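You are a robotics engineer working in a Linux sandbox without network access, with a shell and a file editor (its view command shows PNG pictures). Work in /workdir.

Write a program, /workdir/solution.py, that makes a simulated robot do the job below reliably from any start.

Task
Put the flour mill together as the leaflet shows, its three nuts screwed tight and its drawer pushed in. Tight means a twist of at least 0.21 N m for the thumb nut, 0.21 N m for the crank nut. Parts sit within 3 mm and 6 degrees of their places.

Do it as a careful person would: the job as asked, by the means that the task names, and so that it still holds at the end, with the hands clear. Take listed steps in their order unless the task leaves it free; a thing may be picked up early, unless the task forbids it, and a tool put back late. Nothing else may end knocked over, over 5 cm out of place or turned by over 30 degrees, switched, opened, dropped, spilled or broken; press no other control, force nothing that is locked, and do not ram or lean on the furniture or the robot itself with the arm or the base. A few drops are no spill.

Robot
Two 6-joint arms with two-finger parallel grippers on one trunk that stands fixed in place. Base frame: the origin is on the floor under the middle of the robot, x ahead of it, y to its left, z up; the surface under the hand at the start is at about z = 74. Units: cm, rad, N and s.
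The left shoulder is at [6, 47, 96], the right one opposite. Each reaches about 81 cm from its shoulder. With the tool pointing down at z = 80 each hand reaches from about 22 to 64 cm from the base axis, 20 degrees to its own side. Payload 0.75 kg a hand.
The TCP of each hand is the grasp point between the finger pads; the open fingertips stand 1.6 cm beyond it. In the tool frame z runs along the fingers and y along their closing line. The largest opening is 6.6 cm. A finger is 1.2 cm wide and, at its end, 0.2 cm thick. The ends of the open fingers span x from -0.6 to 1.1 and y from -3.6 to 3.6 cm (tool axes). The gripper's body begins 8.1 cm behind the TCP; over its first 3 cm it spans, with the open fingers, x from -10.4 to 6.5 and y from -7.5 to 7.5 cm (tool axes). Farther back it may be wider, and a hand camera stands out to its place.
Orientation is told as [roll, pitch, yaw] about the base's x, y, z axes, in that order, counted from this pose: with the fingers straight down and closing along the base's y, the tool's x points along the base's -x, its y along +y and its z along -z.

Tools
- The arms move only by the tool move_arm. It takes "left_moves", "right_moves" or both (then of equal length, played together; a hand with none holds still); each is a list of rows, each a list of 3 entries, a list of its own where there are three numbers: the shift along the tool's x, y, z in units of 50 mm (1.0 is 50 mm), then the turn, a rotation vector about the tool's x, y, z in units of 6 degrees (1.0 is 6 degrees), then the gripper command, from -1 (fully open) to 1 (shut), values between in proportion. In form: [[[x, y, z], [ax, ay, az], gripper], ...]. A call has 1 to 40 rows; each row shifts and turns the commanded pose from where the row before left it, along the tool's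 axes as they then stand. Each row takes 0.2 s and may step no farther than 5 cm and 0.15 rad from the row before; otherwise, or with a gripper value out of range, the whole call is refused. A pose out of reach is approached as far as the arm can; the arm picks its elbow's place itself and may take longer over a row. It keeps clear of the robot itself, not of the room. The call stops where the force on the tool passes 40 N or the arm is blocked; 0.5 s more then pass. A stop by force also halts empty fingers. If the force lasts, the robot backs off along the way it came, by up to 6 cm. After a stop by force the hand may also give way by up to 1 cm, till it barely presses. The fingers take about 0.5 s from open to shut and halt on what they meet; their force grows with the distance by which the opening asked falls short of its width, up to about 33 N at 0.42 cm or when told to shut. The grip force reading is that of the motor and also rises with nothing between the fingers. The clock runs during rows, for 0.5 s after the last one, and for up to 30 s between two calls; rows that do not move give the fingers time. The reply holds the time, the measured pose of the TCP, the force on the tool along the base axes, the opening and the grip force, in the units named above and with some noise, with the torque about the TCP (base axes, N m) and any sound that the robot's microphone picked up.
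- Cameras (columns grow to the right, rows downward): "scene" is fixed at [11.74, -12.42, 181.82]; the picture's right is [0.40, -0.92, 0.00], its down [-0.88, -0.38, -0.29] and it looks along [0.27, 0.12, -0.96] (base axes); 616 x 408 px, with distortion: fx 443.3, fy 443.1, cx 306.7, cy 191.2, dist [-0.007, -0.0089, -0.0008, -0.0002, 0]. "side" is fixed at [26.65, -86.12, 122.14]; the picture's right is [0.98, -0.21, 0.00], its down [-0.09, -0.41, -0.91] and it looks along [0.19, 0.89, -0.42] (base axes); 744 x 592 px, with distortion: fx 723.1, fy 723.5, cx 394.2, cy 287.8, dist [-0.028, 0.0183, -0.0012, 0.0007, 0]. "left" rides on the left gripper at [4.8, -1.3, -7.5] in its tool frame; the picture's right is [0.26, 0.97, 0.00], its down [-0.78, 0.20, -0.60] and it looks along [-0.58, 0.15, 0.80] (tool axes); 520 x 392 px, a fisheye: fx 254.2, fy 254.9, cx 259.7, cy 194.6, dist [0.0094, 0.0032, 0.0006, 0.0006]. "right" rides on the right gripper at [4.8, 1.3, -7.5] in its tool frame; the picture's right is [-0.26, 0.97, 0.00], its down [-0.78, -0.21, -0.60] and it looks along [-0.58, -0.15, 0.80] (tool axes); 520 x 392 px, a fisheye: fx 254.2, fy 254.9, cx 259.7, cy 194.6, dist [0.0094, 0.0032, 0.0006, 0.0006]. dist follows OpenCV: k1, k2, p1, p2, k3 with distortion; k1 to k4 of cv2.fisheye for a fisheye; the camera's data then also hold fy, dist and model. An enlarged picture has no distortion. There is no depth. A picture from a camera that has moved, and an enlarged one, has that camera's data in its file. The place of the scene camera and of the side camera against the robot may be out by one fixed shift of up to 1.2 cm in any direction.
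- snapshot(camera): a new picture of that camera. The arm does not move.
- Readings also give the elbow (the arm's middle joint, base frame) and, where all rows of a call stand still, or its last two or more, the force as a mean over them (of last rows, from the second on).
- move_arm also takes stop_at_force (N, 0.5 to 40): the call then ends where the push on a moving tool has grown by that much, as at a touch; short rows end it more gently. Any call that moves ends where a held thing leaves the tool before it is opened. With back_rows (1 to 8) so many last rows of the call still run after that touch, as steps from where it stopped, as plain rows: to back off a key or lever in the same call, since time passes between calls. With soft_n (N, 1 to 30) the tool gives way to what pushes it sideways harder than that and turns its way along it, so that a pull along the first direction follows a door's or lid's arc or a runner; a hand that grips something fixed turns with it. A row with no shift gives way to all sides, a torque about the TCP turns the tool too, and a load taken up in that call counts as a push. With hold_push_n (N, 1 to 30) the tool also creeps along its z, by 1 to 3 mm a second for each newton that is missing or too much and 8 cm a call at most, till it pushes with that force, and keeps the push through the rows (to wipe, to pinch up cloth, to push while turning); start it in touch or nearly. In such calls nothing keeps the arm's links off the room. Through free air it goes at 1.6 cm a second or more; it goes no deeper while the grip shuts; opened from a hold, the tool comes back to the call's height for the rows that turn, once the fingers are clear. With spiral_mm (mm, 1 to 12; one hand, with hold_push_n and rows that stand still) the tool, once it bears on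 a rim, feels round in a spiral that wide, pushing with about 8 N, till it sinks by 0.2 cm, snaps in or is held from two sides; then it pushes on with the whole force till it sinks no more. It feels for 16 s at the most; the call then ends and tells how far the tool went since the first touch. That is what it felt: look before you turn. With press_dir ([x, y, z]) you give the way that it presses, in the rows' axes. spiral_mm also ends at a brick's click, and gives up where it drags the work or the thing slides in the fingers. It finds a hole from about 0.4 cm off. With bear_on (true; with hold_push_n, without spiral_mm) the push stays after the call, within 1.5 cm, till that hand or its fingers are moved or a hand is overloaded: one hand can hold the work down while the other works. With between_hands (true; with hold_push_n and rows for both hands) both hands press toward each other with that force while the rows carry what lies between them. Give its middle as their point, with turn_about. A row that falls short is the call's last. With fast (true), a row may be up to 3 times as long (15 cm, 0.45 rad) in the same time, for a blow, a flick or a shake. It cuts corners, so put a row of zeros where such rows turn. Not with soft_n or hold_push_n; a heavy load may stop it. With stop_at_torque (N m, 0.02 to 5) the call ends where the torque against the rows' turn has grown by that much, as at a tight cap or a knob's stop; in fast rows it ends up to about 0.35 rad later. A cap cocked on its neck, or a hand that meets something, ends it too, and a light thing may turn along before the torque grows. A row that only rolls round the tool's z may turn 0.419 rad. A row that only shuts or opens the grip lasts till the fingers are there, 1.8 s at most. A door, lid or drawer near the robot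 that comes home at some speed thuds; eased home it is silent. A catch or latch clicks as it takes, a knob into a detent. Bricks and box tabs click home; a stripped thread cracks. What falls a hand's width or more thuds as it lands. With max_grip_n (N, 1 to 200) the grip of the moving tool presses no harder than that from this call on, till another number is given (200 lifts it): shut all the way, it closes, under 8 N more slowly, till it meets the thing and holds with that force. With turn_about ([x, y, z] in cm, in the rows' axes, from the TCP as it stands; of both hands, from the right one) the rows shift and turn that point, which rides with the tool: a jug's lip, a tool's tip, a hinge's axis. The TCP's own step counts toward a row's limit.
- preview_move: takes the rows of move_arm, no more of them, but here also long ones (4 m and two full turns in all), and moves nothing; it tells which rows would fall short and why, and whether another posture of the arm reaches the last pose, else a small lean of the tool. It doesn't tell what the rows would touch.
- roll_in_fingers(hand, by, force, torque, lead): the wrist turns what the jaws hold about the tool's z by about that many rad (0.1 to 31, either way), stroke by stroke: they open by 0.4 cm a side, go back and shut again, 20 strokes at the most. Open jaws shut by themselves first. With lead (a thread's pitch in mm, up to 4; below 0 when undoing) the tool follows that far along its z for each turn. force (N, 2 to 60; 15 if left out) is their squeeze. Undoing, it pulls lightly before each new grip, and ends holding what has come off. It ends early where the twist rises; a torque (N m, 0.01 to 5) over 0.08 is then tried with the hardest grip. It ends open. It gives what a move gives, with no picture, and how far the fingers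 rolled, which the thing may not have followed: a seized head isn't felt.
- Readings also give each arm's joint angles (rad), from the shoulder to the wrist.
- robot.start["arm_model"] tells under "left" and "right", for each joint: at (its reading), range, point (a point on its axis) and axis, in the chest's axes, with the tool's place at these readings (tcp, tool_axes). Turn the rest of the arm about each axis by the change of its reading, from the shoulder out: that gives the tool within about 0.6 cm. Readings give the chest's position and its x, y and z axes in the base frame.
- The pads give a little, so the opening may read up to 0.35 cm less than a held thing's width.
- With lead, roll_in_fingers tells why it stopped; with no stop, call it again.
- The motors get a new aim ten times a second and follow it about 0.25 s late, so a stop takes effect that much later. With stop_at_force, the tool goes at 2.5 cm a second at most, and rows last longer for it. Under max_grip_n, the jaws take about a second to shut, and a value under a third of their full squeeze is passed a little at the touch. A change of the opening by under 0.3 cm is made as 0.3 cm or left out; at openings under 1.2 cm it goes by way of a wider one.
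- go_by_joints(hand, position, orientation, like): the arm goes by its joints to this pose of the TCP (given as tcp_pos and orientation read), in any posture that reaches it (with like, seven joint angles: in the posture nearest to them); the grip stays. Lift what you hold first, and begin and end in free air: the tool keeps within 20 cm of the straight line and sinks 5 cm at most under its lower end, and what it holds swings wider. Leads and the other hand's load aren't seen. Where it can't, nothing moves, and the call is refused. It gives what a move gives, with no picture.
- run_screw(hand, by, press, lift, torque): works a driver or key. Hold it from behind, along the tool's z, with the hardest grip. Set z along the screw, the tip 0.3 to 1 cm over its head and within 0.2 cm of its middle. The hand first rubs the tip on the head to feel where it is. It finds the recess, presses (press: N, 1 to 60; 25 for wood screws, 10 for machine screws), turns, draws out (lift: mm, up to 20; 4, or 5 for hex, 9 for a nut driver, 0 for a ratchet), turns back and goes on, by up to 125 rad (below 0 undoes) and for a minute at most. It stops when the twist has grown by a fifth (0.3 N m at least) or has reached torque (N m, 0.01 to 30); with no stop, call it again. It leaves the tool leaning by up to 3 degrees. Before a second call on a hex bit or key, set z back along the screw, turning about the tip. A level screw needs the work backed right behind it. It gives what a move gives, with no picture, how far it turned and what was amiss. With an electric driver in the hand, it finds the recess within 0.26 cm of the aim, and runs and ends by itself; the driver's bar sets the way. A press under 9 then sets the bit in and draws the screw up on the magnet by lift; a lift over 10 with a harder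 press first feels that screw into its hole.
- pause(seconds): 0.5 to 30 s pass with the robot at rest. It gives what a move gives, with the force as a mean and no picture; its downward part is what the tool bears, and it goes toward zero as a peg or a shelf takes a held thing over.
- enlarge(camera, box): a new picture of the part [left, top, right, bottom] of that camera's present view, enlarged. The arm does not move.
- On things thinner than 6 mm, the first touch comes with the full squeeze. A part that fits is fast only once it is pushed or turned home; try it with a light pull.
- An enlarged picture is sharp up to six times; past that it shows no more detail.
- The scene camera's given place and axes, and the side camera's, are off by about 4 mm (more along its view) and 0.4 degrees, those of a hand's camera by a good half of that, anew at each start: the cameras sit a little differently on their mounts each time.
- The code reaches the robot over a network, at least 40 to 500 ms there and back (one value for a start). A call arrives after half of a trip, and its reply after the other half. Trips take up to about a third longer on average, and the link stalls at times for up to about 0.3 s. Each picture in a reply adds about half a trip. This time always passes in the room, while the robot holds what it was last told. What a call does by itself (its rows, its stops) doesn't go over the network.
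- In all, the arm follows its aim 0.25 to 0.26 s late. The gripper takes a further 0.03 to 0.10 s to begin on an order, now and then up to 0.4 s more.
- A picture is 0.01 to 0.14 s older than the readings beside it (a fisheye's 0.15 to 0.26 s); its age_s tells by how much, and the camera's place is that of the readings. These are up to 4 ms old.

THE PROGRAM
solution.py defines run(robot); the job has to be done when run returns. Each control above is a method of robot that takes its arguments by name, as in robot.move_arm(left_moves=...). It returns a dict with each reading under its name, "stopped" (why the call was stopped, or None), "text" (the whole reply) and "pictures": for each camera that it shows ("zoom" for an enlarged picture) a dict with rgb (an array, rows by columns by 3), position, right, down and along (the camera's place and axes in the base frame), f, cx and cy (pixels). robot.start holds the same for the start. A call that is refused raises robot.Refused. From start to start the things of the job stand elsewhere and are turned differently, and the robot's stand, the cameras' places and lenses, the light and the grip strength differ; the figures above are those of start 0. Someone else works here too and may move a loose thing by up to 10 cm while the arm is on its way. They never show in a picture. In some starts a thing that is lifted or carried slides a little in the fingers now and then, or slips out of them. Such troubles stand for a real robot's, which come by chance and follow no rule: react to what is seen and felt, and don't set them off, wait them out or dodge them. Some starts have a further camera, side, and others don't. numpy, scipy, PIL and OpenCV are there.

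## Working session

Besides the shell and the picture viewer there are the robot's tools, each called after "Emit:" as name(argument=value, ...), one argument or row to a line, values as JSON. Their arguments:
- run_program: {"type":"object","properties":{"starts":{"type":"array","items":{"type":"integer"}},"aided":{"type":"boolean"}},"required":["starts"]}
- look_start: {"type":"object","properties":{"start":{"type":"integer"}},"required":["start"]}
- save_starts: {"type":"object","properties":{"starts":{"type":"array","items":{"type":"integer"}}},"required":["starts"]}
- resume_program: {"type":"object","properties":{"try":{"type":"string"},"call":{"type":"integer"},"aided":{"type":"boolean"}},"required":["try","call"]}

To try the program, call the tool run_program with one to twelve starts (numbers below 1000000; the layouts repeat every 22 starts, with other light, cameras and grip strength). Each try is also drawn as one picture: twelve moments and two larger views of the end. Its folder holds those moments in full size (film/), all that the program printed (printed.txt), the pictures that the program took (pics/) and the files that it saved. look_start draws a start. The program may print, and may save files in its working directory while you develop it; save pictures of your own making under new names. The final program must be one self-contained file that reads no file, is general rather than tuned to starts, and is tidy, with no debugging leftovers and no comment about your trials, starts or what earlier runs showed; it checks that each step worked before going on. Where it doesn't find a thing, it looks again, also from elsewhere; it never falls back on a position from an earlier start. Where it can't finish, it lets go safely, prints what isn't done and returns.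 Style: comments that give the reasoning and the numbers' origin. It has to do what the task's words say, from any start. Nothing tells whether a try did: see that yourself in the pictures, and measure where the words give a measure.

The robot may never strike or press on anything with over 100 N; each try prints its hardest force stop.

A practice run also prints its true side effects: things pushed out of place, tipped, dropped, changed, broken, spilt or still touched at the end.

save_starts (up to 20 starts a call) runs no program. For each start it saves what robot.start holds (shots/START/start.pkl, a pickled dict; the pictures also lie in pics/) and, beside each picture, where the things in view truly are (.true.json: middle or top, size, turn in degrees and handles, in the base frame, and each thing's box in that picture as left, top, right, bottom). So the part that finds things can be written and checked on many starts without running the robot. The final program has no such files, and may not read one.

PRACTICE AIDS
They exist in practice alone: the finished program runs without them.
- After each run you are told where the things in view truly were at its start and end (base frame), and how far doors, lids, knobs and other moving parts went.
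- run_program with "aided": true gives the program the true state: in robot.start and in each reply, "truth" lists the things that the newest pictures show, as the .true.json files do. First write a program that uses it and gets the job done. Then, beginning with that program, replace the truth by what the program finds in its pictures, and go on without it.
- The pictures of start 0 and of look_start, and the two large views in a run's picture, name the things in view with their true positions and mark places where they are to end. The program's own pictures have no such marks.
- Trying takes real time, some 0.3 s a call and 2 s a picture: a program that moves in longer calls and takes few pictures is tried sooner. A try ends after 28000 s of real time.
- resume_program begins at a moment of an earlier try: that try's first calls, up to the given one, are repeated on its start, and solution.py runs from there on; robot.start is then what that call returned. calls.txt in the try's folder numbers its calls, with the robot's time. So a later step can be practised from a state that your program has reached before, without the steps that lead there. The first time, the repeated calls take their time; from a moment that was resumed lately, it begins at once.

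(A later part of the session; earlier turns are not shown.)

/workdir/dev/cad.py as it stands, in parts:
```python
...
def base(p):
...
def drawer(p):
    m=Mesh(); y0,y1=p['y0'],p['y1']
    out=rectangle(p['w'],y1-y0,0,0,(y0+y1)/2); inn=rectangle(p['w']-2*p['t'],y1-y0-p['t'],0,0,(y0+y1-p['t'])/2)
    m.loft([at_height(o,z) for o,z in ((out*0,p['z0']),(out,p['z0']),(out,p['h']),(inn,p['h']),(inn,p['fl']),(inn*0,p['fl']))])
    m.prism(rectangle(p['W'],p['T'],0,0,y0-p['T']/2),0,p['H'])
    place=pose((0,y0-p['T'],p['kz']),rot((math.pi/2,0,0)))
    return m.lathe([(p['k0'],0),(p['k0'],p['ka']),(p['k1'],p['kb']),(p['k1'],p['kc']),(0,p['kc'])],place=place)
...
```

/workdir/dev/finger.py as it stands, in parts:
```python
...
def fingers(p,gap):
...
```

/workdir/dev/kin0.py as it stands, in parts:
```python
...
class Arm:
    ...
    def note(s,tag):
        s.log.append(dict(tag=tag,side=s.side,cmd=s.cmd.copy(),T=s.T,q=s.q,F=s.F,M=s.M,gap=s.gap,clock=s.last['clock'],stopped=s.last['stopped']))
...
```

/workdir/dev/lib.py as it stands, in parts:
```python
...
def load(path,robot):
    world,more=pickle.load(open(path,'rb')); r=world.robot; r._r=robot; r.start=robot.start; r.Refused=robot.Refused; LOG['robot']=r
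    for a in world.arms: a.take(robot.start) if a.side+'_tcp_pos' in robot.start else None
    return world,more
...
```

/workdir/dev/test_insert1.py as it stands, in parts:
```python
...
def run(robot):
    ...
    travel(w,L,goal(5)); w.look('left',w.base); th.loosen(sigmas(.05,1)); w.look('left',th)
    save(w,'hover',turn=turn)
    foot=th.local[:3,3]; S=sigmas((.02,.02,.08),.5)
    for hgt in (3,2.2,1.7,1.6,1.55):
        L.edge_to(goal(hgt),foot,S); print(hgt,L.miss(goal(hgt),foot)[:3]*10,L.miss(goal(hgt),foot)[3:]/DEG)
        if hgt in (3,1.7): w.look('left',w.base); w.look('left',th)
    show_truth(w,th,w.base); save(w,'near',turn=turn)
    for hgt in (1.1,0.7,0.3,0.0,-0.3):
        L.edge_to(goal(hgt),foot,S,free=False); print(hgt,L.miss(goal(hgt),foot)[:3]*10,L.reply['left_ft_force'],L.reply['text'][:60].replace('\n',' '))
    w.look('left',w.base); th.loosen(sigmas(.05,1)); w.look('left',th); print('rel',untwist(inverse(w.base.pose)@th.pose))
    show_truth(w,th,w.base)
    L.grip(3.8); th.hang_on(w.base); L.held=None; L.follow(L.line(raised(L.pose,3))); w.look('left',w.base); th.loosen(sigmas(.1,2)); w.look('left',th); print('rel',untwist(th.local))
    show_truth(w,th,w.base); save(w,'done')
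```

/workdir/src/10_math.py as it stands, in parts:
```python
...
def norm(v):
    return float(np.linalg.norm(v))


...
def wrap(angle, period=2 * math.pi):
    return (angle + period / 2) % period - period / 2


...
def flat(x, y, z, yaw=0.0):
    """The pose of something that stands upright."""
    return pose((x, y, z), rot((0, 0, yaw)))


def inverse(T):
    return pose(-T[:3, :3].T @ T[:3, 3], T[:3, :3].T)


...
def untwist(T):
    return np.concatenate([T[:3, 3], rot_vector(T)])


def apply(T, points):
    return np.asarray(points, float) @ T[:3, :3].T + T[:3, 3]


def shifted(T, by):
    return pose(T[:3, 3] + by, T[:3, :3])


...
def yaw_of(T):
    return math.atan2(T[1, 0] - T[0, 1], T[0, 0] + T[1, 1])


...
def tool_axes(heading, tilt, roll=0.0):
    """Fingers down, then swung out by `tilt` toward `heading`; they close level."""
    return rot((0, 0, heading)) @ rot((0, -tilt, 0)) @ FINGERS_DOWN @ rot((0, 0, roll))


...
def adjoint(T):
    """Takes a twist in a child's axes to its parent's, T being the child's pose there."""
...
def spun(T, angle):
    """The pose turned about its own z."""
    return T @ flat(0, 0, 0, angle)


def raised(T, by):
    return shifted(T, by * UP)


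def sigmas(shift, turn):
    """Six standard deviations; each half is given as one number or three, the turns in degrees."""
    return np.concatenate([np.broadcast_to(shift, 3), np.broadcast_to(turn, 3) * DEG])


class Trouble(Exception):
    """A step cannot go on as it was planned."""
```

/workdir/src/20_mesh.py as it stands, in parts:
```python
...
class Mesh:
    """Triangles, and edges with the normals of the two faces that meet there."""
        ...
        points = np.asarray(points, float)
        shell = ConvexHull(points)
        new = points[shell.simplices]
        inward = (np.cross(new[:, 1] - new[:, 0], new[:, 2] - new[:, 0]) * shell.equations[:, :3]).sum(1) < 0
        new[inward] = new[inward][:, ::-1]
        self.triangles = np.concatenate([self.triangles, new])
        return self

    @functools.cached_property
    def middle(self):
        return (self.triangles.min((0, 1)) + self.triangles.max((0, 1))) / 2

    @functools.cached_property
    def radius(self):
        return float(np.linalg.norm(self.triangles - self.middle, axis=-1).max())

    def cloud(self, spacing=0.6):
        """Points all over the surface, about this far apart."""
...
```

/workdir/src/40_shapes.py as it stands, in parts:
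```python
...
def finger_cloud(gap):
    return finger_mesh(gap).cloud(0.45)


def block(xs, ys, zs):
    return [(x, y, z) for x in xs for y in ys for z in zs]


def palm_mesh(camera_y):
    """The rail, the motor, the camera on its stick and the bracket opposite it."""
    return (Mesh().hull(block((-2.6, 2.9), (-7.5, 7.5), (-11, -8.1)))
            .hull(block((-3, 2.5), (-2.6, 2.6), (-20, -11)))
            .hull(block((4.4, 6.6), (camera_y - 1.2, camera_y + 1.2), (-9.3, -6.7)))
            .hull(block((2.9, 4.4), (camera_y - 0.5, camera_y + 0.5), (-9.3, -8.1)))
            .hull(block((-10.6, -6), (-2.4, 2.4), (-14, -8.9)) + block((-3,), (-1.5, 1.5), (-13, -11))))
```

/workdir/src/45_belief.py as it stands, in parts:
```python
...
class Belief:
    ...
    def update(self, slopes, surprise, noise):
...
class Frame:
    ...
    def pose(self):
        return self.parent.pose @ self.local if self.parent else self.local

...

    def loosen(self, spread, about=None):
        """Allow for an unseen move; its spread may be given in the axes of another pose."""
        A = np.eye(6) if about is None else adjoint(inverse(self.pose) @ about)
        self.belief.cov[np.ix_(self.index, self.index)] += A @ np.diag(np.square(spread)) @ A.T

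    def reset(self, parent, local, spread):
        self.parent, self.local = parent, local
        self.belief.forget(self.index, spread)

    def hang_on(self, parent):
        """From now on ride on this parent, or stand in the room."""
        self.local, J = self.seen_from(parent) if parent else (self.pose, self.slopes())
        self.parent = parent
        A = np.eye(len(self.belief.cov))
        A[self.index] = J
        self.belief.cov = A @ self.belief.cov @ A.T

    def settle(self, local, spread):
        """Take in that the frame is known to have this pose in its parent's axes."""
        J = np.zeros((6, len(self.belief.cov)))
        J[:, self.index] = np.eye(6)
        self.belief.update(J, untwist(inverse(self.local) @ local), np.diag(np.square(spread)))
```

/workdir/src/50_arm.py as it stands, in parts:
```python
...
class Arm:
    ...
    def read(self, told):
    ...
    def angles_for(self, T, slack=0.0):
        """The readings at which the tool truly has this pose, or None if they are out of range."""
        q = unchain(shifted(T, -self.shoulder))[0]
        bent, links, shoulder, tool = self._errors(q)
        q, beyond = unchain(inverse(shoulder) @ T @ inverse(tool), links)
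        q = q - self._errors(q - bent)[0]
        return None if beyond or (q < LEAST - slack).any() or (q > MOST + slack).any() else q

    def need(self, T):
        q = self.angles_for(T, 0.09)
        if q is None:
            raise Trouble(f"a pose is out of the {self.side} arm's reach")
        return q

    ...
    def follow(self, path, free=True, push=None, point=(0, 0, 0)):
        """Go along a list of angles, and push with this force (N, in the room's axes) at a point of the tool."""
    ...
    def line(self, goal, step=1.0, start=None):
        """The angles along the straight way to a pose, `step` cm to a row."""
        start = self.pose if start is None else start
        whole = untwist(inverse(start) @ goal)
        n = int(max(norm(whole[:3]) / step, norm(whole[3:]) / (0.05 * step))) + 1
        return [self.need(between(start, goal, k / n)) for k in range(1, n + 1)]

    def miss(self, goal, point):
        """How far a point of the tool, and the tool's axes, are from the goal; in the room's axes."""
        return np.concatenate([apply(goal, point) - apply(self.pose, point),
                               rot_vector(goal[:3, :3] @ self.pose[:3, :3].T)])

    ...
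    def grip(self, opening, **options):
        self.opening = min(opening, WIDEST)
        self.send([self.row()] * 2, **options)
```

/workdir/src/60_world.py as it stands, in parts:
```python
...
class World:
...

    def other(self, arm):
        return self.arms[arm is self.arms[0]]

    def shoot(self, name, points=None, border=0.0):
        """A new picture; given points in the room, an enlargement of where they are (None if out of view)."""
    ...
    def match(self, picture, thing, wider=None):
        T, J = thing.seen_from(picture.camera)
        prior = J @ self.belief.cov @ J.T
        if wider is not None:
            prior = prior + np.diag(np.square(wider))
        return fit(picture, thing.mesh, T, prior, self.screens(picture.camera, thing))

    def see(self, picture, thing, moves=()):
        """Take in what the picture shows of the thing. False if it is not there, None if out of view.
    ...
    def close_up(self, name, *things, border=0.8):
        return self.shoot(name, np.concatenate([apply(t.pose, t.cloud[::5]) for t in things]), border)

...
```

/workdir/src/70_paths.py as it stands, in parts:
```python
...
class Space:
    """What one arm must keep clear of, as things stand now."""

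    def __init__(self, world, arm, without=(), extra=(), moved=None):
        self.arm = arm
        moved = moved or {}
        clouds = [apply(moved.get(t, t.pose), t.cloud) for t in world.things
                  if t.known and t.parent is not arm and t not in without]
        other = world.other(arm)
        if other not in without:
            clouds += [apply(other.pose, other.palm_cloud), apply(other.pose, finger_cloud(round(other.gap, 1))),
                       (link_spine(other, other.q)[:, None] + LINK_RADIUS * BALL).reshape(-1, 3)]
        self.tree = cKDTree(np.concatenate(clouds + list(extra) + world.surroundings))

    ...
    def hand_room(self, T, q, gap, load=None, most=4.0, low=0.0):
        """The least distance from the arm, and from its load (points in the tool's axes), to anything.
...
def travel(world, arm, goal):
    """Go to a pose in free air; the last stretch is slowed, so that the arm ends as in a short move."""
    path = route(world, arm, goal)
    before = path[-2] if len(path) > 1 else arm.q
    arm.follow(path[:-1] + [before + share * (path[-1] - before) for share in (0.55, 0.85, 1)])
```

View /workdir/pics/m.png

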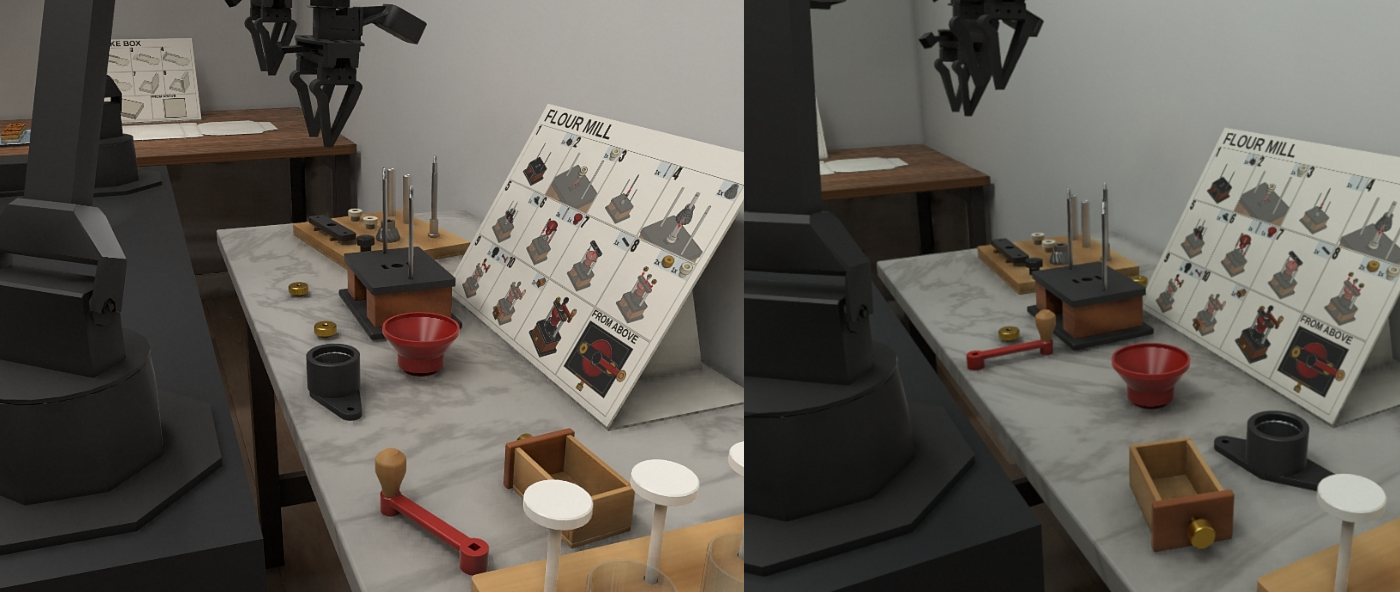

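```bash
cd /workdir; cp -r src src_old; python3 - <<'E'
def sub(f,a,b,n=1):
    s=open(f).read(); assert s.count(a)>=1,(f,a); open(f,'w').write(s.replace(a,b) if n==0 else s.replace(a,b,n))
sub('src/20_mesh.py','''    @functools.cached_property
    def middle(self):''','''    def joined(self, other, T):
        """A new mesh of this one and of another that has the pose T in its axes."""
        mesh = Mesh()
        mesh.triangles = np.concatenate([self.triangles, apply(T, other.triangles)])
        edges = np.concatenate([apply(T, other.edges[:, :2]), other.edges[:, 2:] @ T[:3, :3].T], 1)
        mesh.edges, mesh.crease = np.concatenate([self.edges, edges]), np.concatenate([self.crease, other.crease])
        return mesh

    @functools.cached_property
    def middle(self):''')
sub('src/45_belief.py','''    def loosen(self, spread, about=None):
        """Allow for an unseen move; its spread may be given in the axes of another pose."""
        A = np.eye(6) if about is None else adjoint(inverse(self.pose) @ about)
        self.belief.cov[np.ix_(self.index, self.index)] += A @ np.diag(np.square(spread)) @ A.T
''','''    def wander(self, spread):
        """The covariance of a move whose spread is given in the room's axes."""
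        A = np.kron(np.eye(2), self.pose[:3, :3].T)
        return A @ np.diag(np.square(spread)) @ A.T

    def loosen(self, spread):
        """Allow for an unseen move."""
        self.belief.cov[np.ix_(self.index, self.index)] += self.wander(spread)

    def relabel(self, turn):
        """Take axes that are turned about z: a symmetric part looks the same in them."""
        self.local = spun(self.local, turn)
        self._carry(adjoint(flat(0, 0, 0, -turn)) @ np.eye(len(self.belief.cov))[self.index])
''')
sub('src/45_belief.py','''        self.parent = parent
        A = np.eye(len(self.belief.cov))
        A[self.index] = J
        self.belief.cov = A @ self.belief.cov @ A.T

    def settle(self, local, spread):
        """Take in that the frame is known to have this pose in its parent's axes."""
        J = np.zeros((6, len(self.belief.cov)))
        J[:, self.index] = np.eye(6)
        self.belief.update(J, untwist(inverse(self.local) @ local), np.diag(np.square(spread)))
''','''        self.parent = parent
        self._carry(J)

    def _carry(self, slopes):
        A = np.eye(len(self.belief.cov))
        A[self.index] = slopes
        self.belief.cov = A @ self.belief.cov @ A.T
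''')
sub('src/60_world.py','prior = prior + np.diag(np.square(wider))','prior = prior + thing.wander(wider)')
sub('src/60_world.py','''    def other(self, arm):''','''    def absorb(self, part):
        """A part that sits for good becomes a piece of the mill."""
        self.base.mesh = self.base.mesh.joined(part.mesh, part.local)
        self.base.cloud = np.concatenate([self.base.cloud, apply(part.local, part.cloud)])
        self.things.remove(part)

    def all(self, kind):
        return [thing for thing in self.things if thing.kind == kind]

    def other(self, arm):''')
sub('src/70_paths.py','cKDTree(np.concatenate(clouds + list(extra) + world.surroundings))','cKDTree(np.concatenate(clouds + [[(0, 0, 0)]]))')
sub('src/70_paths.py','''    def __init__(self, world, arm, without=(), extra=(), moved=None):
        self.arm = arm
        moved = moved or {}
        clouds = [apply(moved.get(t, t.pose), t.cloud) for t in world.things
                  if t.known and t.parent is not arm and t not in without]''','''    def __init__(self, world, arm, without=()):
        self.arm = arm
        clouds = [apply(t.pose, t.cloud) for t in world.things if t.known and t.parent is not arm and t not in without]''')
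E
cat >> src/70_paths.py <<'E'


def rest_pose(arm):
    """Drawn in at the arm's own side: clear of the other arm, and of the scene camera's view of the table."""
    return pose((23, 50 * arm.sign, 108), tool_axes(0.2 * arm.sign, 0))


def park(world, *arms):
    for arm in sorted(arms, key=lambda arm: -arm.pose[2, 3]):
        if norm(arm.pose[:3, 3] - rest_pose(arm)[:3, 3]) > 4:
            travel(world, arm, rest_pose(arm))
E
cat > src/75_parts.py <<'E'
# ---------------------------------------------------------------------------
# The parts, and how they are held
# ---------------------------------------------------------------------------

def pinches(spot, tilts, headings=range(0, 360, 15)):
    """Holds across a part, the fingers' lowest corner level with `spot`: {name: (tool's pose, toll)}.

    A tilted hand reaches farther, and its camera sees the part's foot; the best tilt comes first.
    The more it is tilted, the farther ahead the corner goes, or a round part would be squeezed out.
    """
    holds = {}
    for heading, tilt in itertools.product(headings, tilts):
        R = tool_axes(heading * DEG, tilt * DEG)
        corner = apply(flat(*spot, heading * DEG), (tilt / 70 - 0.49, 0, 0))
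        holds[heading, tilt] = pose(corner - R @ CORNER, R), 0.15 * tilts.index(tilt)
    return holds


def wall_pinches():
    """The hopper is too wide for the hand: one finger goes inside its funnel, along the wall's slope."""
    holds = {}
    for roll, swing in itertools.product((90, -90), (0, 20, -20)):
        R = tool_axes(0, 35.5 * DEG, roll * DEG) @ rot((0, swing * DEG, 0))
        holds[roll, swing] = pose((-3.28, 0, 3.4) - R @ (PAD_X, 0, TIP), R), abs(swing) / 50
    return holds


# fold: in how many turns a part looks the same; width: between the fingers.
Kind = collections.namedtuple("Kind", "mesh fold width holds")
ROUND = 24
KINDS = {
    "base": Kind(base_mesh, 1, 0, {}),
    "board": Kind(board_mesh, 2, 0, {}),
    "leaflet": Kind(leaflet_mesh, 1, 0, {}),
    "pusher": Kind(pusher_mesh, ROUND, 0, {}),
    "bushing": Kind(bushing_mesh, ROUND, 2.6, pinches((0, 0, 1.17), (35, 42, 25, 15), (0,))),
    "spindle": Kind(spindle_mesh, 4, 1.0, pinches((0, 0, 7.8), (42, 35, 50, 25))),
    "burr": Kind(burr_mesh, 4, 2.4, pinches((0, 0, 2.3), (35, 42, 48))),
    "housing": Kind(housing_mesh, 2, 5.8, pinches((0, 0, 2.6), (42, 35, 48))),
    "hopper": Kind(hopper_mesh, ROUND, 0.5, wall_pinches()),
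    "spacer": Kind(spacer_mesh, ROUND, 1.6, pinches((0, 0, 6.1), (42, 35, 50, 25), (0,))),
    "bridge": Kind(bridge_mesh, 2, 3.0, pinches((0, 0, 0.1), (35, 25, 42, 15), (0,))),
    "crank": Kind(crank_mesh, 1, 1.3, pinches((2.8, 0, 0.65), (35, 25, 42, 12), (0, 180))),
    "thumb nut": Kind(thumb_nut_mesh, ROUND, 2.7, pinches((0.05, 0, 0.42), (35, 42, 25, 15), (0,))),
    "crank nut": Kind(crank_nut_mesh, ROUND, 2.9, pinches((0.05, 0, 1.3), (35, 42, 25, 15), (0,))),
    "drawer": Kind(drawer_mesh, 1, 5.8, pinches((0, -0.6, 2.9), (35, 25, 42, 12), (90, 270))),
}
HOVER = 6.0      # from this far back along the fingers the hand's camera has a part in the middle of its view


def hand_on(kind, hold):
    """The tool's pose in the axes of a part that it holds."""
    return KINDS[kind].holds[hold][0]


def open_for(kind):
    return min(KINDS[kind].width + 1.5, WIDEST)


def backed(T, by):
    return T @ pose((0, 0, -by))


def ease(arm, space, poses, gap):
    """How well the hand fares in these poses: 0 at best, None where it cannot be."""
    path = []
    for T in poses:
        path.append(arm.angles_for(T))
        if path[-1] is None:
            return None
    room = 2.0
    for T, q in zip(poses, path):
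        room = min(room, space.hand_room(T, q, gap, most=2.0, low=1.0))
        if room < 0.45:
            return None
    q = np.array(path)
    strain = (max(0.0, 0.7 - q[:, 2].min()) * 3 + max(0.0, 0.7 - q[:, 4].min()) * 3
              + 0.2 * np.abs(q[:, 3]).max() ** 2 + 0.05 * np.abs(q[:, 5]).max() ** 2)
    return -strain - (2.0 - room) ** 2 / 2


@functools.lru_cache(None)
def holds(kind):
    """The holds at which the hand is clear of the rest of the part."""
    own = cKDTree(KINDS[kind].mesh().cloud(0.3))
    hand = np.concatenate([finger_cloud(open_for(kind)), palm_mesh(1.3).cloud(0.8), palm_mesh(-1.3).cloud(0.8)])
    return [hold for hold in KINDS[kind].holds
            if own.query(apply(hand_on(kind, hold), hand), distance_upper_bound=1)[0].min() > 0.25]


def turns(fold):
    return [k * 2 * math.pi / fold for k in range(fold)]


def options(world, arm, thing, T, clear, fold=None):
    """For each hold, the best ease of it where the thing has the pose T, and the thing's turn for that.

    The hand has to come and go along its fingers, and to carry the thing along the shift `clear`.
    """
    space, found, tried = Space(world, arm, without=(thing, world.other(arm))), {}, {}
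    for hold, turn in itertools.product(holds(thing.kind), turns(fold or KINDS[thing.kind].fold)):
        hand = spun(T, turn) @ hand_on(thing.kind, hold)
        key = tuple(np.round(hand[:3].ravel(), 3))
        if key not in tried:
            poses = [hand, backed(hand, HOVER / 2), backed(hand, HOVER), shifted(hand, clear / 2), shifted(hand, clear)]
            tried[key] = ease(arm, space, poses, open_for(thing.kind))
        if tried[key] is not None:
            found[hold] = max(found.get(hold, (-np.inf,)), (tried[key] - KINDS[thing.kind].holds[hold][1], turn))
    return found
E
cat > src/80_hands.py <<'E'
# ---------------------------------------------------------------------------
# Taking a part, and putting it in its place
# ---------------------------------------------------------------------------

# By how much a part may have moved unseen, a little or much: in the fingers, or over the table.
SLID = (sigmas(0.12, 2), sigmas(0.5, 8))
PUSHED = (sigmas((0.3, 0.3, 0.01), (0.05, 0.05, 4)), sigmas((1.5, 1.5, 0.01), (0.05, 0.05, 15)))
PAD = (PAD_X, 0, TIP)
LIFT = 3.0 * UP      # frees a part from its peg or hole on the board


def survey(world, arm):
    """The hand camera's whole view. The things in it tell where the hand truly is."""
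    picture = world.shoot(arm.side)
    near = [t for t in world.things if t.known and t.parent is None and norm(t.pose[:3, 3] - arm.pose[:3, 3]) < 34]
    return {t: world.see(picture, t, PUSHED[:1]) for t in sorted(near, key=lambda t: -t.mesh.radius)}


def confirm(world, arm, thing, border=0.8):
    """Have a close look at a thing that the hand is about to touch."""
    if not world.look(arm.side, thing, PUSHED if thing.parent is None else SLID, border):
        thing.known = False
        raise Trouble(f"the {thing.kind} is not where it was")


def close_in(arm, goal, within=0.1):
    for _ in range(4):
        way = arm.miss(goal, PAD)[:3]
        if norm(way) < within:
            break
        arm.inch(way, PAD)


def reach_for(world, arm, thing, hand, opening):
    """Bring the open fingers around a thing; `hand` is the tool's pose in its axes."""
    arm.grip(opening)
    travel(world, arm, backed(thing.pose @ hand, HOVER))
    survey(world, arm)
    confirm(world, arm, thing, 1.5)
    arm.follow(arm.line(backed(thing.pose @ hand, 2.0)))
    confirm(world, arm, thing)
    arm.follow(arm.line(backed(thing.pose @ hand, 0.6), 0.5))
    close_in(arm, thing.pose @ hand)


def has_width(arm, width):
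    """The pads give, so the opening may read up to 0.35 cm less than the width."""
    return -0.38 < arm.gap - width < 0.3


def shut_on(arm, thing, width):
    opening = arm.opening
    arm.grip(0)
    if not has_width(arm, width):
        arm.grip(opening)
        raise Trouble(f"the fingers missed the {thing.kind}")


def pick(world, arm, thing, hold, lift=LIFT):
    reach_for(world, arm, thing, hand_on(thing.kind, hold), open_for(thing.kind))
    shut_on(arm, thing, KINDS[thing.kind].width)
    thing.hang_on(arm)
    thing.loosen(SLID[0])
    arm.held = thing
    arm.follow(arm.line(shifted(arm.pose, lift), 0.6), free=False)
    if not world.look(arm.side, thing, SLID):
        raise Trouble(f"the {thing.kind} is not seen in the hand")


def withdraw(arm, opening):
    arm.grip(opening)
    arm.follow(arm.line(backed(arm.pose, 3.0), 0.6), free=False)


def let_go(world, arm, parent):
    """Open the fingers and draw them back; True if the part is then seen."""
    thing, arm.held = arm.held, None
    thing.hang_on(parent)
    thing.loosen(SLID[0])
    withdraw(arm, open_for(thing.kind))
    return world.look(arm.side, thing, SLID)


class Way:
    """The straight way on which a held part comes to its seat, a pose in the base's axes.

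    Heights are counted from the seat along the z of `axes`, which is up for all but the drawer.
    """

    def __init__(self, world, arm, seat, axes=np.eye(4)):
        self.world, self.arm, self.held, self.seat, self.axes = world, arm, arm.held, seat, axes
        self.aside = np.zeros(3)

    @property
    def frame(self):
        return self.world.base.pose @ self.seat @ self.axes

    def part_at(self, height, aside=0.0):
        x, y, turn = self.aside + aside
        return self.frame @ flat(x, y, height, turn) @ inverse(self.axes)

    def hand_at(self, height, aside=0.0):
        return self.part_at(height, aside) @ inverse(self.held.local)

    @property
    def offset(self):
        return untwist(inverse(self.part_at(0) @ self.axes) @ self.held.pose @ self.axes)

    @property
    def height(self):
        return self.offset[2]

    def along(self, path, free=False, push=0.0):
        self.arm.follow(path, free, -push * self.frame[:3, 2], self.held.local[:3, 3])

    def go(self, height, free=False, push=0.0):
        self.along(self.arm.line(self.hand_at(height), 0.6), free, push)

    def inch(self, height, free=False):
        if norm(self.offset[3:]) > 1.0 * DEG:  # shifts alone let the hand's tilt drift
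            return self.go(height, free)
        self.arm.inch(self.part_at(height)[:3, 3] - self.held.pose[:3, 3], self.held.local[:3, 3], free)

    def sink(self, low, step, most):
        """Lower the part to this height, pushing with up to `most` N; False where it is held up."""
        push = 0.0
        while self.height > low + 0.1:
            before = self.height
            goal = max(before - step, low - 0.15)
            if push or before - goal > 0.5:
                self.go(goal, push=push)
            else:
                self.inch(goal)
            note('      sink %.2f -> %.2f push %.0f' % (before, goal, push), self.offset[:3], self.offset[3:] / DEG, self.arm.reply[self.arm.side + "_ft_force"])
            if before - self.height < 0.3 * (before - goal):
                if push >= most:
                    return False
                push += 1.5
        return True

    def wiggle(self, reach, turn):
        """Rub the part about on what holds it up; True if it has sunk."""
        before, t = self.height, np.linspace(0, 2 * math.pi, 25)[1:]
        asides = np.c_[reach * np.sin(3 * t), reach * np.sin(4 * t), turn * np.sin(2 * t)]
        self.along([self.arm.need(self.hand_at(before - 0.1, aside)) for aside in asides], push=2.0)
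        note('      wiggle', self.offset[:3], self.offset[3:] / DEG)
        return self.height < before - 0.2

    def sight(self, gate):
        """Look at the held part and at the mill, near where they meet."""
        world, held = self.world, self.held
        spots = np.concatenate([apply(held.pose, held.cloud[::5]),
                                apply(self.part_at(gate), block((-1, 1), (-1, 1), (-1, 0)))])
        picture = world.shoot(self.arm.side, spots, 0.6)
        held.loosen(sigmas(0.02, 0.3))
        if not world.see(picture, held, SLID):
            raise Trouble(f"the {held.kind} is not seen in the hand")
        world.see(picture, world.base, PUSHED[:1])
        for thing in world.all("spindle"):
            if thing.parent is world.base:
                world.see(picture, thing)

    def approach(self, gate):
        """Come from anywhere to 1 cm before the first narrow place."""
        world, arm = self.world, self.arm
        travel(world, arm, self.hand_at(gate + 2.5))
        if not survey(world, arm).get(world.base):
            confirm(world, arm, world.base)
        self.sight(gate)
        self.go(gate + 1.0, free=True)


# Where a part is held up again and again, the aim is moved about by a little (cm, cm, rad).
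DITHER = [(0, 0, 0), (0.07, 0, 0.05), (-0.07, 0, -0.05), (0, 0.07, 0), (0, -0.07, 0.09), (0.14, 0, -0.09),
          (-0.14, 0, 0), (0, 0.14, 0.05), (0, -0.14, -0.05)]


def edge_down(way, gate, free):
    """Look from just above a narrow place, and close in on it."""
    way.sight(gate)
    for _ in range(2):
        if way.height > gate + 0.4:
            way.inch(max(way.height - 0.35, gate + 0.2), free)
            note('      over', way.offset[:3], way.offset[3:] / DEG)


def work_down(way, low, step, most):
    """Lower the part to this height. Where it is held up: wiggle it, or lift it, look and try again."""
    for aside in DITHER:
        if way.sink(low, step, most) or way.wiggle(0.15, 0.07) and way.sink(low, step, most):
            way.aside = np.zeros(3)
            return
        stop, way.aside = way.height, np.array(aside)
        note('   blocked at', stop)
        way.go(stop + 1.2)
        way.go(stop + 0.8)
        edge_down(way, stop, False)
    raise Trouble(f"the {way.held.kind} does not go on")


def pass_gates(way, gates):
    """Bring the part through its gates, the heights at which its foot meets a narrow place."""
    for gate in gates:
        if way.height > gate - 0.3:
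            note('  gate', gate)
            work_down(way, gate + 0.9, 1.5, 6.0)
            edge_down(way, gate, gate == gates[0] and way.height > gate + 0.5)
            work_down(way, gate - 0.3, 0.3, 1.5)
E
cat > src/82_plan.py <<'E'
# ---------------------------------------------------------------------------
# Which arm, and which hold
# ---------------------------------------------------------------------------

Plan = collections.namedtuple("Plan", "ease arm hold here there")   # here, there: the part's turns


def best_plan(here, there):
    """From each arm's options at two places, the best way from the one to the other, or None."""
    plans = [Plan(here[arm][hold][0] + there[arm][hold][0], arm, hold, here[arm][hold][1], there[arm][hold][1])
             for arm in here for hold in here[arm] if hold in there[arm]]
    return max(plans, key=lambda plan: plan.ease, default=None)


def both(world, thing, T, clear=LIFT, fold=None):
    return {arm: options(world, arm, thing, T, clear, fold) for arm in world.arms}


def take(world, thing, plan, lift=LIFT):
    park(world, world.other(plan.arm))
    thing.relabel(plan.here)
    note('  take', thing.kind, plan.arm.side, plan.hold, round(plan.ease, 2), round(plan.here / DEG), round(plan.there / DEG))
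    pick(world, plan.arm, thing, plan.hold, lift)


def free_places(world, thing, keep_off=()):
    """Upright poses on the bare table with room for the fingers, the nearest to both arms first."""
    others = [apply(t.pose, t.cloud) for t in world.things if t.known and t is not thing] + list(keep_off)
    taken = cKDTree(np.concatenate(others)[:, :2])
    fold = KINDS[thing.kind].fold
    yaws = [0.0] if fold == ROUND else np.arange(0, 360 / fold, 30) * DEG
    places = []
    for x, y in sorted(itertools.product(np.arange(28, 56, 3.0), np.arange(-42, 43, 3.0)),
                       key=lambda spot: math.hypot(spot[0] - 34, 0.6 * spot[1])):
        for yaw in yaws:
            T = flat(x, y, TABLE, yaw) @ pose(-thing.mesh.middle * (1, 1, 0))
            points = apply(T, thing.cloud[::4])[:, :2]
            if world.on_table(points) and taken.query(points, distance_upper_bound=3)[0].min() > 2.5:
                places.append(T)
    return places


def put_down(world, arm, place):
    """Set the held part on the table, feeling for it."""
    thing, way = arm.held, Way(world, arm, inverse(world.base.pose) @ place)
    travel(world, arm, way.hand_at(2.0))
    survey(world, arm)
    world.look(arm.side, thing, SLID)
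    way.go(0.7, free=True)
    way.sink(-0.6, 0.3, 0.0)
    let_go(world, arm, None)
    thing.reset(None, flat(*thing.pose[:2, 3], TABLE, yaw_of(thing.pose)), PUSHED[0])
    confirm(world, arm, thing)


def set_aside(world, thing, there=None, keep_off=()):
    """Move a part to a free place from which it can go on with one of the options `there`."""
    here, found = both(world, thing, thing.pose), []
    places = free_places(world, thing, keep_off)
    for place in places[::max(1, len(places) * len(holds(thing.kind)) * KINDS[thing.kind].fold // 6000)]:
        midway = both(world, thing, place)
        first, second = best_plan(here, midway), best_plan(midway, there or midway)
        if first and second:
            found.append((first.ease + second.ease, first, place))
            if len(found) == 12:
                break
    if not found:
        raise Trouble(f"no hand can get at the {thing.kind}")
    _, plan, place = max(found, key=lambda choice: choice[0])
    note('  aside', thing.kind, place[:2, 3], round(yaw_of(place) / DEG))
    take(world, thing, plan)
    put_down(world, plan.arm, spun(place, plan.there))


def fetch(world, thing, goal, clear, fold=None):
    """Pick the part up in a hold that also suits its goal. Returns the arm, and the part's turn there.

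    A part that lies the wrong way, or by the wrong arm, is first set down elsewhere.
    """
    there = both(world, thing, goal, clear, fold)
    if not any(there.values()):
        raise Trouble(f"no hand can reach the {thing.kind}'s place")
    for _ in range(3):
        plan = best_plan(both(world, thing, thing.pose), there)
        if plan:
            take(world, thing, plan)
            return plan.arm, plan.there
        set_aside(world, thing, there)
    raise Trouble(f"no hand can take the {thing.kind} to its place")
E
cat > src/85_nuts.py <<'E'
# ---------------------------------------------------------------------------
# Nuts. The hand cannot stand upright over the mill, which is too far away for
# that; so it stays tilted and swings about the thread's axis, stroke by stroke.
# ---------------------------------------------------------------------------

SWING_STEP = 7.5 * DEG
PITCH = 0.1          # of an M6 thread
Swing = collections.namedtuple("Swing", "merit hand first last")


def best_swing(world, arm, nut, without=()):
    """The best clockwise stroke, of 45 to 135 degrees, on a nut that sits on its thread; or None."""
    space, n = Space(world, arm, without=(nut,) + tuple(without)), round(2 * math.pi / SWING_STEP)
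    axis = world.base.pose @ flat(*nut.local[:3, 3])
    swings = []
    for hand, toll in KINDS[nut.kind].holds.values():
        eases = [ease(arm, space, [raised(spun(axis, k * SWING_STEP) @ hand, by) for by in (0, -0.3)], open_for(nut.kind))
                 for k in range(n)]
        for first, length in itertools.product(range(n), range(6, 19)):
            run = [eases[(first - k) % n] for k in range(length + 1)]
            if None not in run:
                swings.append(Swing(2 * math.log(length) + 0.5 * (min(run) + np.mean(run)) - toll,
                                    hand, first * SWING_STEP, (first - length) * SWING_STEP))
    return max(swings, key=lambda swing: swing.merit, default=None)


def handiest(world, nut):
    """Each arm's best stroke on the nut with the other arm away, the best first: (arm, swing)."""
    swings = [(arm, best_swing(world, arm, nut, (world.other(arm),))) for arm in world.arms]
    swings = sorted([pair for pair in swings if pair[1]], key=lambda pair: -pair[1].merit)
    if not swings:
        raise Trouble(f"no hand can turn the {nut.kind}")
    return swings


class Spanner:
    """A hand at work on a nut whose seat is a pose in the base's axes."""

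    def __init__(self, world, arm, nut, seat, swing):
        self.world, self.arm, self.nut, self.seat, self.hand = world, arm, nut, seat, swing.hand
        self.opening = open_for(nut.kind)
        # The twist is read about every 33 degrees, so that it is not always at the same spot of the nut's eight sides.
        self.marks = np.linspace(swing.first, swing.last, round((swing.first - swing.last) / (33 * DEG)) + 1)
        self.angle = swing.first

    @property
    def height(self):
        return self.nut.local[2, 3] - self.seat[2, 3]

    def hand_at(self, angle, by=0.0):
        return self.world.base.pose @ flat(*self.seat[:2, 3], self.nut.local[2, 3] + by, angle) @ self.hand

    def swing(self, goal, by=0.0):
        """Returns the moment about the vertical (N m) at the end. Briskly, because a grip that slips creeps."""
        angles = np.linspace(self.angle, goal, int(abs(goal - self.angle) / 0.13) + 2)[1:]
        self.angle = goal
        self.arm.follow([self.arm.need(self.hand_at(angle, by)) for angle in angles], self.arm.opening > 0)
        return self.arm.reply[self.arm.side + "_moment"][2]

    def look(self):
        """The mill creeps over the table under the side loads of the strokes."""
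        world, nut = self.world, self.nut
        world.base.loosen(sigmas((0.04, 0.04, 0), (0, 0, 0.3)))
        nut.loosen(sigmas((0, 0, 0.04), 0))
        picture = world.close_up(self.arm.side, nut, border=2.0)
        world.see(picture, world.base, PUSHED)
        if not world.see(picture, nut, (sigmas((0.01, 0.01, 0.3), 0.1),)):
            raise Trouble(f"the {nut.kind} is not seen on its thread")

    def stroke(self, marks):
        """Grip, turn through the marks, and yield the moment at each."""
        close_in(self.arm, self.hand_at(self.angle), 0.15)
        shut_on(self.arm, self.nut, KINDS[self.nut.kind].width)
        for mark in marks:
            turned = self.angle - mark
            moment = self.swing(mark, -0.15)     # bearing down a little starts the thread
            self.nut.local = raised(self.nut.local, -min(PITCH * turned / (2 * math.pi), max(self.height, 0)))
            yield moment


def screw_down(world, arm, nut, seat, swing):
    """Run the nut down and tighten it, till the fingers feel well over the 0.21 N m that are asked for."""
    spanner = Spanner(world, arm, nut, seat, swing)
    marks = spanner.marks
    arm.grip(spanner.opening)
    travel(world, arm, backed(spanner.hand_at(marks[0]), 3.0))
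    survey(world, arm)
    spanner.look()
    arm.follow(arm.line(spanner.hand_at(marks[0]), 0.6))
    # The joints' own friction shows in the moment; a stroke with open fingers tells how much of it.
    idle = np.array([spanner.swing(mark) for mark in marks[1:]])
    note('   swing', arm.side, marks / DEG, 'idle', idle)
    felt, turned, start = 0.0, 0.0, spanner.height
    for count in itertools.count():
        arm.grip(spanner.opening)
        spanner.swing(marks[0])
        near = spanner.height < 0.13
        if near or count % 2 == 0:
            spanner.look()
        if turned > (start - max(spanner.height, 0)) / PITCH * 2 * math.pi + 6 * math.pi:
            raise Trouble(f"the {nut.kind} turns, but does not draw tight")
        turned += marks[0] - marks[-1]
        pieces = slice(None) if near else slice(-1, None)
        for moment, bias in zip(spanner.stroke(marks[1:][pieces]), idle[pieces]):
            # A reading is good to about 0.1 N m. It takes one of 0.45, or two of 0.33, or three of 0.29.
            felt += max(0.0, moment - bias - 0.2)
            note('   stroke', count, 'h %.2f gap %.2f twist %.2f' % (spanner.height, arm.gap, moment - bias))
            if felt >= 0.25:
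                withdraw(arm, spanner.opening)
                spanner.look()
                if spanner.height > 0.15:
                    raise Trouble(f"the {nut.kind} binds above its seat")
                return
E
cat > src/87_crank.py <<'E'
# ---------------------------------------------------------------------------
# The crank by its knob, and the drawer's last push
# ---------------------------------------------------------------------------

KNOB_WIDTH, KNOB_HOLDS = 2.6, pinches((CRANK_ARM, 0, 4.0), (35, 42, 25))


def arc(first, last, step=SWING_STEP):
    return np.linspace(first, last, int(abs(last - first) / step) + 2)


def crank_at(world, crank, angle):
    return world.base.pose @ flat(*crank.local[:3, 3], angle)


def knob_strokes(world, arm, crank, goal):
    """For each hold on the knob, how far it takes the crank toward the goal: (merit, hand, angles)."""
    space, now = Space(world, arm, without=(crank, world.other(arm))), yaw_of(crank.local)
    short = wrap(goal - now)
    for (hand, toll), whole in itertools.product(KNOB_HOLDS.values(), (short, short - math.copysign(2 * math.pi, short))):
        start = crank_at(world, crank, now) @ hand
        eases, angles = [ease(arm, space, [start, backed(start, HOVER)], KNOB_WIDTH + 1.5)], [now]
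        if eases[0] is None:
            continue
        for angle in arc(now, now + whole)[1:]:
            T = crank_at(world, crank, angle) @ hand
            eases.append(ease(arm, space, [T, backed(T, 3.0)], KNOB_WIDTH + 1.5))
            if eases[-1] is None or eases[-1] < -2.5:
                break
            angles.append(angle)
        left = abs(now + whole - angles[-1])
        if len(angles) > 1:
            yield min(eases[:len(angles)]) - toll - 2 * left - 3 * (left > 0.01), hand, angles


def grip_knob(world, arm, crank, hand):
    park(world, world.other(arm))
    reach_for(world, arm, crank, hand, KNOB_WIDTH + 1.5)
    shut_on(arm, crank, KNOB_WIDTH)


def seat_crank(world, crank, angle, doubt):
    crank.reset(world.base, flat(0, 0, CRANK.z, angle), sigmas(0.03, (0.4, 0.4, doubt)))


def turn_crank(world, crank, goal, within):
    """Swing the crank to this angle in the base's axes; the hand turns with it, so that nothing slips."""
    for _ in range(6):
        if abs(wrap(goal - yaw_of(crank.local))) < within:
            return
        strokes = [(stroke, arm) for arm in world.arms for stroke in knob_strokes(world, arm, crank, goal)]
        if not strokes:
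            break
        (_, hand, angles), arm = max(strokes, key=lambda pair: pair[0][0])
        note('   crank', arm.side, round(angles[0] / DEG), round(angles[-1] / DEG))
        grip_knob(world, arm, crank, hand)
        angles = arc(yaw_of(crank.local), yaw_of(crank.local) + angles[-1] - angles[0]
                     + wrap(angles[0] - yaw_of(crank.local)), 0.1)
        arm.follow([arm.need(crank_at(world, crank, angle) @ hand) for angle in angles[1:]], free=False)
        seat_crank(world, crank, angles[-1], 3)
        withdraw(arm, KNOB_WIDTH + 1.5)
        confirm(world, arm, crank)
    raise Trouble("the crank cannot be turned to its place")


def tighten_crank_nut(world, nut, seat):
    """The spindle would turn with the nut, so the other hand holds the crank meanwhile."""
    crank, = world.all("crank")

    def side_of(arm):   # the end of the bridge that is nearer to this arm
        return 0.0 if apply(inverse(world.base.pose), arm.shoulder)[0] > 0 else math.pi

    # It saves a swing if the crank is held where it is to end.
    arm, _ = max(handiest(world, nut, (crank,)), key=lambda pair: pair[1].merit - 0.3 * side_of(world.other(pair[0])))
    holder = world.other(arm)
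    turn_crank(world, crank, side_of(holder), 15 * DEG)
    # Steep holds reach over the nut, where the other hand has to be.
    strokes = [(merit + 2 * norm(apply(hand, (-10, 0, -9))[:2]) / CRANK_ARM, hand)
               for merit, hand, _ in knob_strokes(world, holder, crank, yaw_of(crank.local))]
    if not strokes:
        raise Trouble("no hand can hold the crank")
    grip_knob(world, holder, crank, max(strokes, key=lambda stroke: stroke[0])[1])
    try:
        swing = best_swing(world, arm, nut)
        if not swing:
            raise Trouble("there is no room to turn the crank nut")
        screw_down(world, arm, nut, seat, swing)
        park(world, arm)
    finally:
        withdraw(holder, KNOB_WIDTH + 1.5)
        seat_crank(world, crank, yaw_of(crank.local), 6)
    confirm(world, holder, crank)


def push_drawer(world, drawer, seat):
    """Push the drawer home, with a fingertip on its front at either side of the knob."""
    plans = []
    for arm, tilt in itertools.product(world.arms, (42, 35, 48)):
        R = tool_axes(math.pi / 2, tilt * DEG)
        hand = pose((0, -3.81, 2.5) - R @ (FINGER[-1][1], 0, TIP), R)
        poses = [drawer.pose @ shifted(hand, (0, -1.0, 0)), world.base.pose @ seat @ shifted(hand, (0, -0.5, 0))]
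        worth = ease(arm, Space(world, arm, without=(drawer, world.other(arm))), poses, 4.0)
        if worth is not None:
            plans.append((worth - 0.1 * norm(arm.pose[:3, 3] - poses[0][:3, 3]), arm, hand))
    if not plans:
        raise Trouble("no hand can push the drawer")
    _, arm, hand = max(plans, key=lambda plan: plan[0])
    park(world, world.other(arm))
    reach_for(world, arm, drawer, shifted(hand, (0, -1.0, 0)), 4.0)
    inward = world.base.pose[:3, 1]
    for push in (2.0, 5.0, 9.0):     # the mill itself slides at about 15 N
        home = world.base.pose @ seat @ hand
        arm.follow(arm.line(shifted(home, 0.2 * inward), 0.35), False, push * inward, PAD)
        arm.follow(arm.line(shifted(home, -2.0 * inward), 0.6), free=False)
        drawer.reset(world.base, seat, sigmas(0.08, 0.6))
        picture = world.close_up(arm.side, drawer, border=2.0)
        world.see(picture, world.base, PUSHED[:1])
        seen = world.see(picture, drawer, (sigmas((0.4, 0.4, 0.05), 1), sigmas((1.5, 1.5, 0.05), 1)))
        note('   drawer', push, seen, drawer.local[:3, 3] - seat[:3, 3])
        if seen and drawer.local[1, 3] > seat[1, 3] - 0.15:
            return
    raise Trouble("the drawer does not go home")
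E
python3 - <<'E'
s=open('/workdir/src/85_nuts.py').read()
s=s.replace('def handiest(world, nut):','def handiest(world, nut, without=()):').replace('best_swing(world, arm, nut, (world.other(arm),))','best_swing(world, arm, nut, (world.other(arm), *without))')
open('/workdir/src/85_nuts.py','w').write(s)
E
python3 - <<'E'
import json,glob
for f in sorted(glob.glob('/workdir/shots/*/pics/*.true.json'))[:400]:
    d=json.load(open(f)); d=d if isinstance(d,list) else d.get('things',d)
    for t in d:
        if 'leaflet' in t['name']: print(f.split('/')[3],t); break
    else: continue
E
```

```text
12 {'name': 'flour mill leaflet', 'centre': [74.5, -16.0, 87.3], 'size': [42.0, 19.3, 26.5], 'yaw': -92.0, 'tilt': 0, 'foot_top_z': [74.0, 100.5], 'box': [54, 219, 185, 358]}
12 {'name': 'flour mill leaflet', 'centre': [74.5, -16.0, 87.3], 'size': [42.0, 19.3, 26.5], 'yaw': -92.0, 'tilt': 0, 'foot_top_z': [74.0, 100.5], 'box': [149, 236, 426, 409]}
12 {'name': 'flour mill leaflet', 'centre': [74.5, -16.0, 87.3], 'size': [42.0, 19.3, 26.5], 'yaw': -92.0, 'tilt': 0, 'foot_top_z': [74.0, 100.5], 'box': [335, 48, 550, 237]}
12 {'name': 'flour mill leaflet', 'centre': [74.5, -16.0, 87.3], 'size': [42.0, 19.3, 26.5], 'yaw': -92.0, 'tilt': 0, 'foot_top_z': [74.0, 100.5], 'box': [197, 153, 384, 343]}
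14 {'name': 'flour mill leaflet', 'centre': [63.6, -20.1, 87.3], 'size': [42.0, 19.3, 26.5], 'yaw': -89.0, 'tilt': 0, 'foot_top_z': [74.0, 100.5], 'box': [2, 124, 168, 351]}
14 {'name': 'flour mill leaflet', 'centre': [63.6, -20.1, 87.3], 'size': [42.0, 19.3, 26.5], 'yaw': -89.0, 'tilt': 0, 'foot_top_z': [74.0, 100.5], 'box': [121, 191, 420, 382]}
14 {'name': 'flour mill leaflet', 'centre': [63.6, -20.1, 87.3], 'size': [42.0, 19.3, 26.5], 'yaw': -89.0, 'tilt': 0, 'foot_top_z': [74.0, 100.5], 'box': [82, 194, 302, 333]}
14 {'name': 'flour mill leaflet', 'centre': [63.6, -20.1, 87.3], 'size': [42.0, 19.3, 26.5], 'yaw': -89.0, 'tilt': 0, 'foot_top_z': [74.0, 100.5], 'box': [452, 104, 770, 431]}
29 {'name': 'flour mill leaflet', 'centre': [64.9, -12.0, 87.3], 'size': [42.0, 19.3, 26.5], 'yaw': -90.0, 'tilt': 0, 'foot_top_z': [74.0, 100.5], 'box': [-24, 88, 99, 288]}
29 {'name': 'flour mill leaflet', 'centre': [64.9, -12.0, 87.3], 'size': [42.0, 19.3, 26.5], 'yaw': -90.0, 'tilt': 0, 'foot_top_z': [74.0, 100.5], 'box': [123, 193, 423, 392]}
29 {'name': 'flour mill leaflet', 'centre': [64.9, -12.0, 87.3], 'size': [42.0, 19.3, 26.5], 'yaw': -90.0, 'tilt': 0, 'foot_top_z': [74.0, 100.5], 'box': [77, 242, 303, 379]}
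29 {'name': 'flour mill leaflet', 'centre': [64.9, -12.0, 87.3], 'size': [42.0, 19.3, 26.5], 'yaw': -90.0, 'tilt': 0, 'foot_top_z': [74.0, 100.5], 'box': [506, 130, 791, 461]}
36 {'name': 'flour mill leaflet', 'centre': [63.6, -20.1, 87.3], 'size': [42.0, 19.3, 26.5], 'yaw': -89.0, 'tilt': 0, 'foot_top_z': [74.0, 100.5], 'box': [45, 138, 163, 332]}
36 {'name': 'flour mill leaflet', 'centre': [63.6, -20.1, 87.3], 'size': [42.0, 19.3, 26.5], 'yaw': -89.0, 'tilt': 0, 'foot_top_z': [74.0, 100.5], 'box': [136, 200, 446, 397]}
36 {'name': 'flour mill leaflet', 'centre': [63.6, -20.1, 87.3], 'size': [42.0, 19.3, 26.5], 'yaw': -89.0, 'tilt': 0, 'foot_top_z': [74.0, 100.5], 'box': [267, 171, 428, 364]}
36 {'name': 'flour mill leaflet', 'centre': [63.6, -20.1, 87.3], 'size': [42.0, 19.3, 26.5], 'yaw': -89.0, 'tilt': 0, 'foot_top_z': [74.0, 100.5], 'box': [425, 80, 755, 405]}
6 {'name': 'flour mill leaflet', 'centre': [64.9, -27.0, 87.3], 'size': [42.0, 19.3, 26.5], 'yaw': -90.0, 'tilt': 0, 'foot_top_z': [74.0, 100.5], 'box': [46, 204, 155, 350]}
6 {'name': 'flour mill leaflet', 'centre': [64.9, -27.0, 87.3], 'size': [42.0, 19.3, 26.5], 'yaw': -90.0, 'tilt': 0, 'foot_top_z': [74.0, 100.5], 'box': [101, 178, 410, 380]}
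6 {'name': 'flour mill leaflet', 'centre': [64.9, -27.0, 87.3], 'size': [42.0, 19.3, 26.5], 'yaw': -90.0, 'tilt': 0, 'foot_top_z': [74.0, 100.5], 'box': [126, -15, 229, 200]}
6 {'name': 'flour mill leaflet', 'centre': [64.9, -27.0, 87.3], 'size': [42.0, 19.3, 26.5], 'yaw': -90.0, 'tilt': 0, 'foot_top_z': [74.0, 100.5], 'box': [468, 171, 736, 449]}
```

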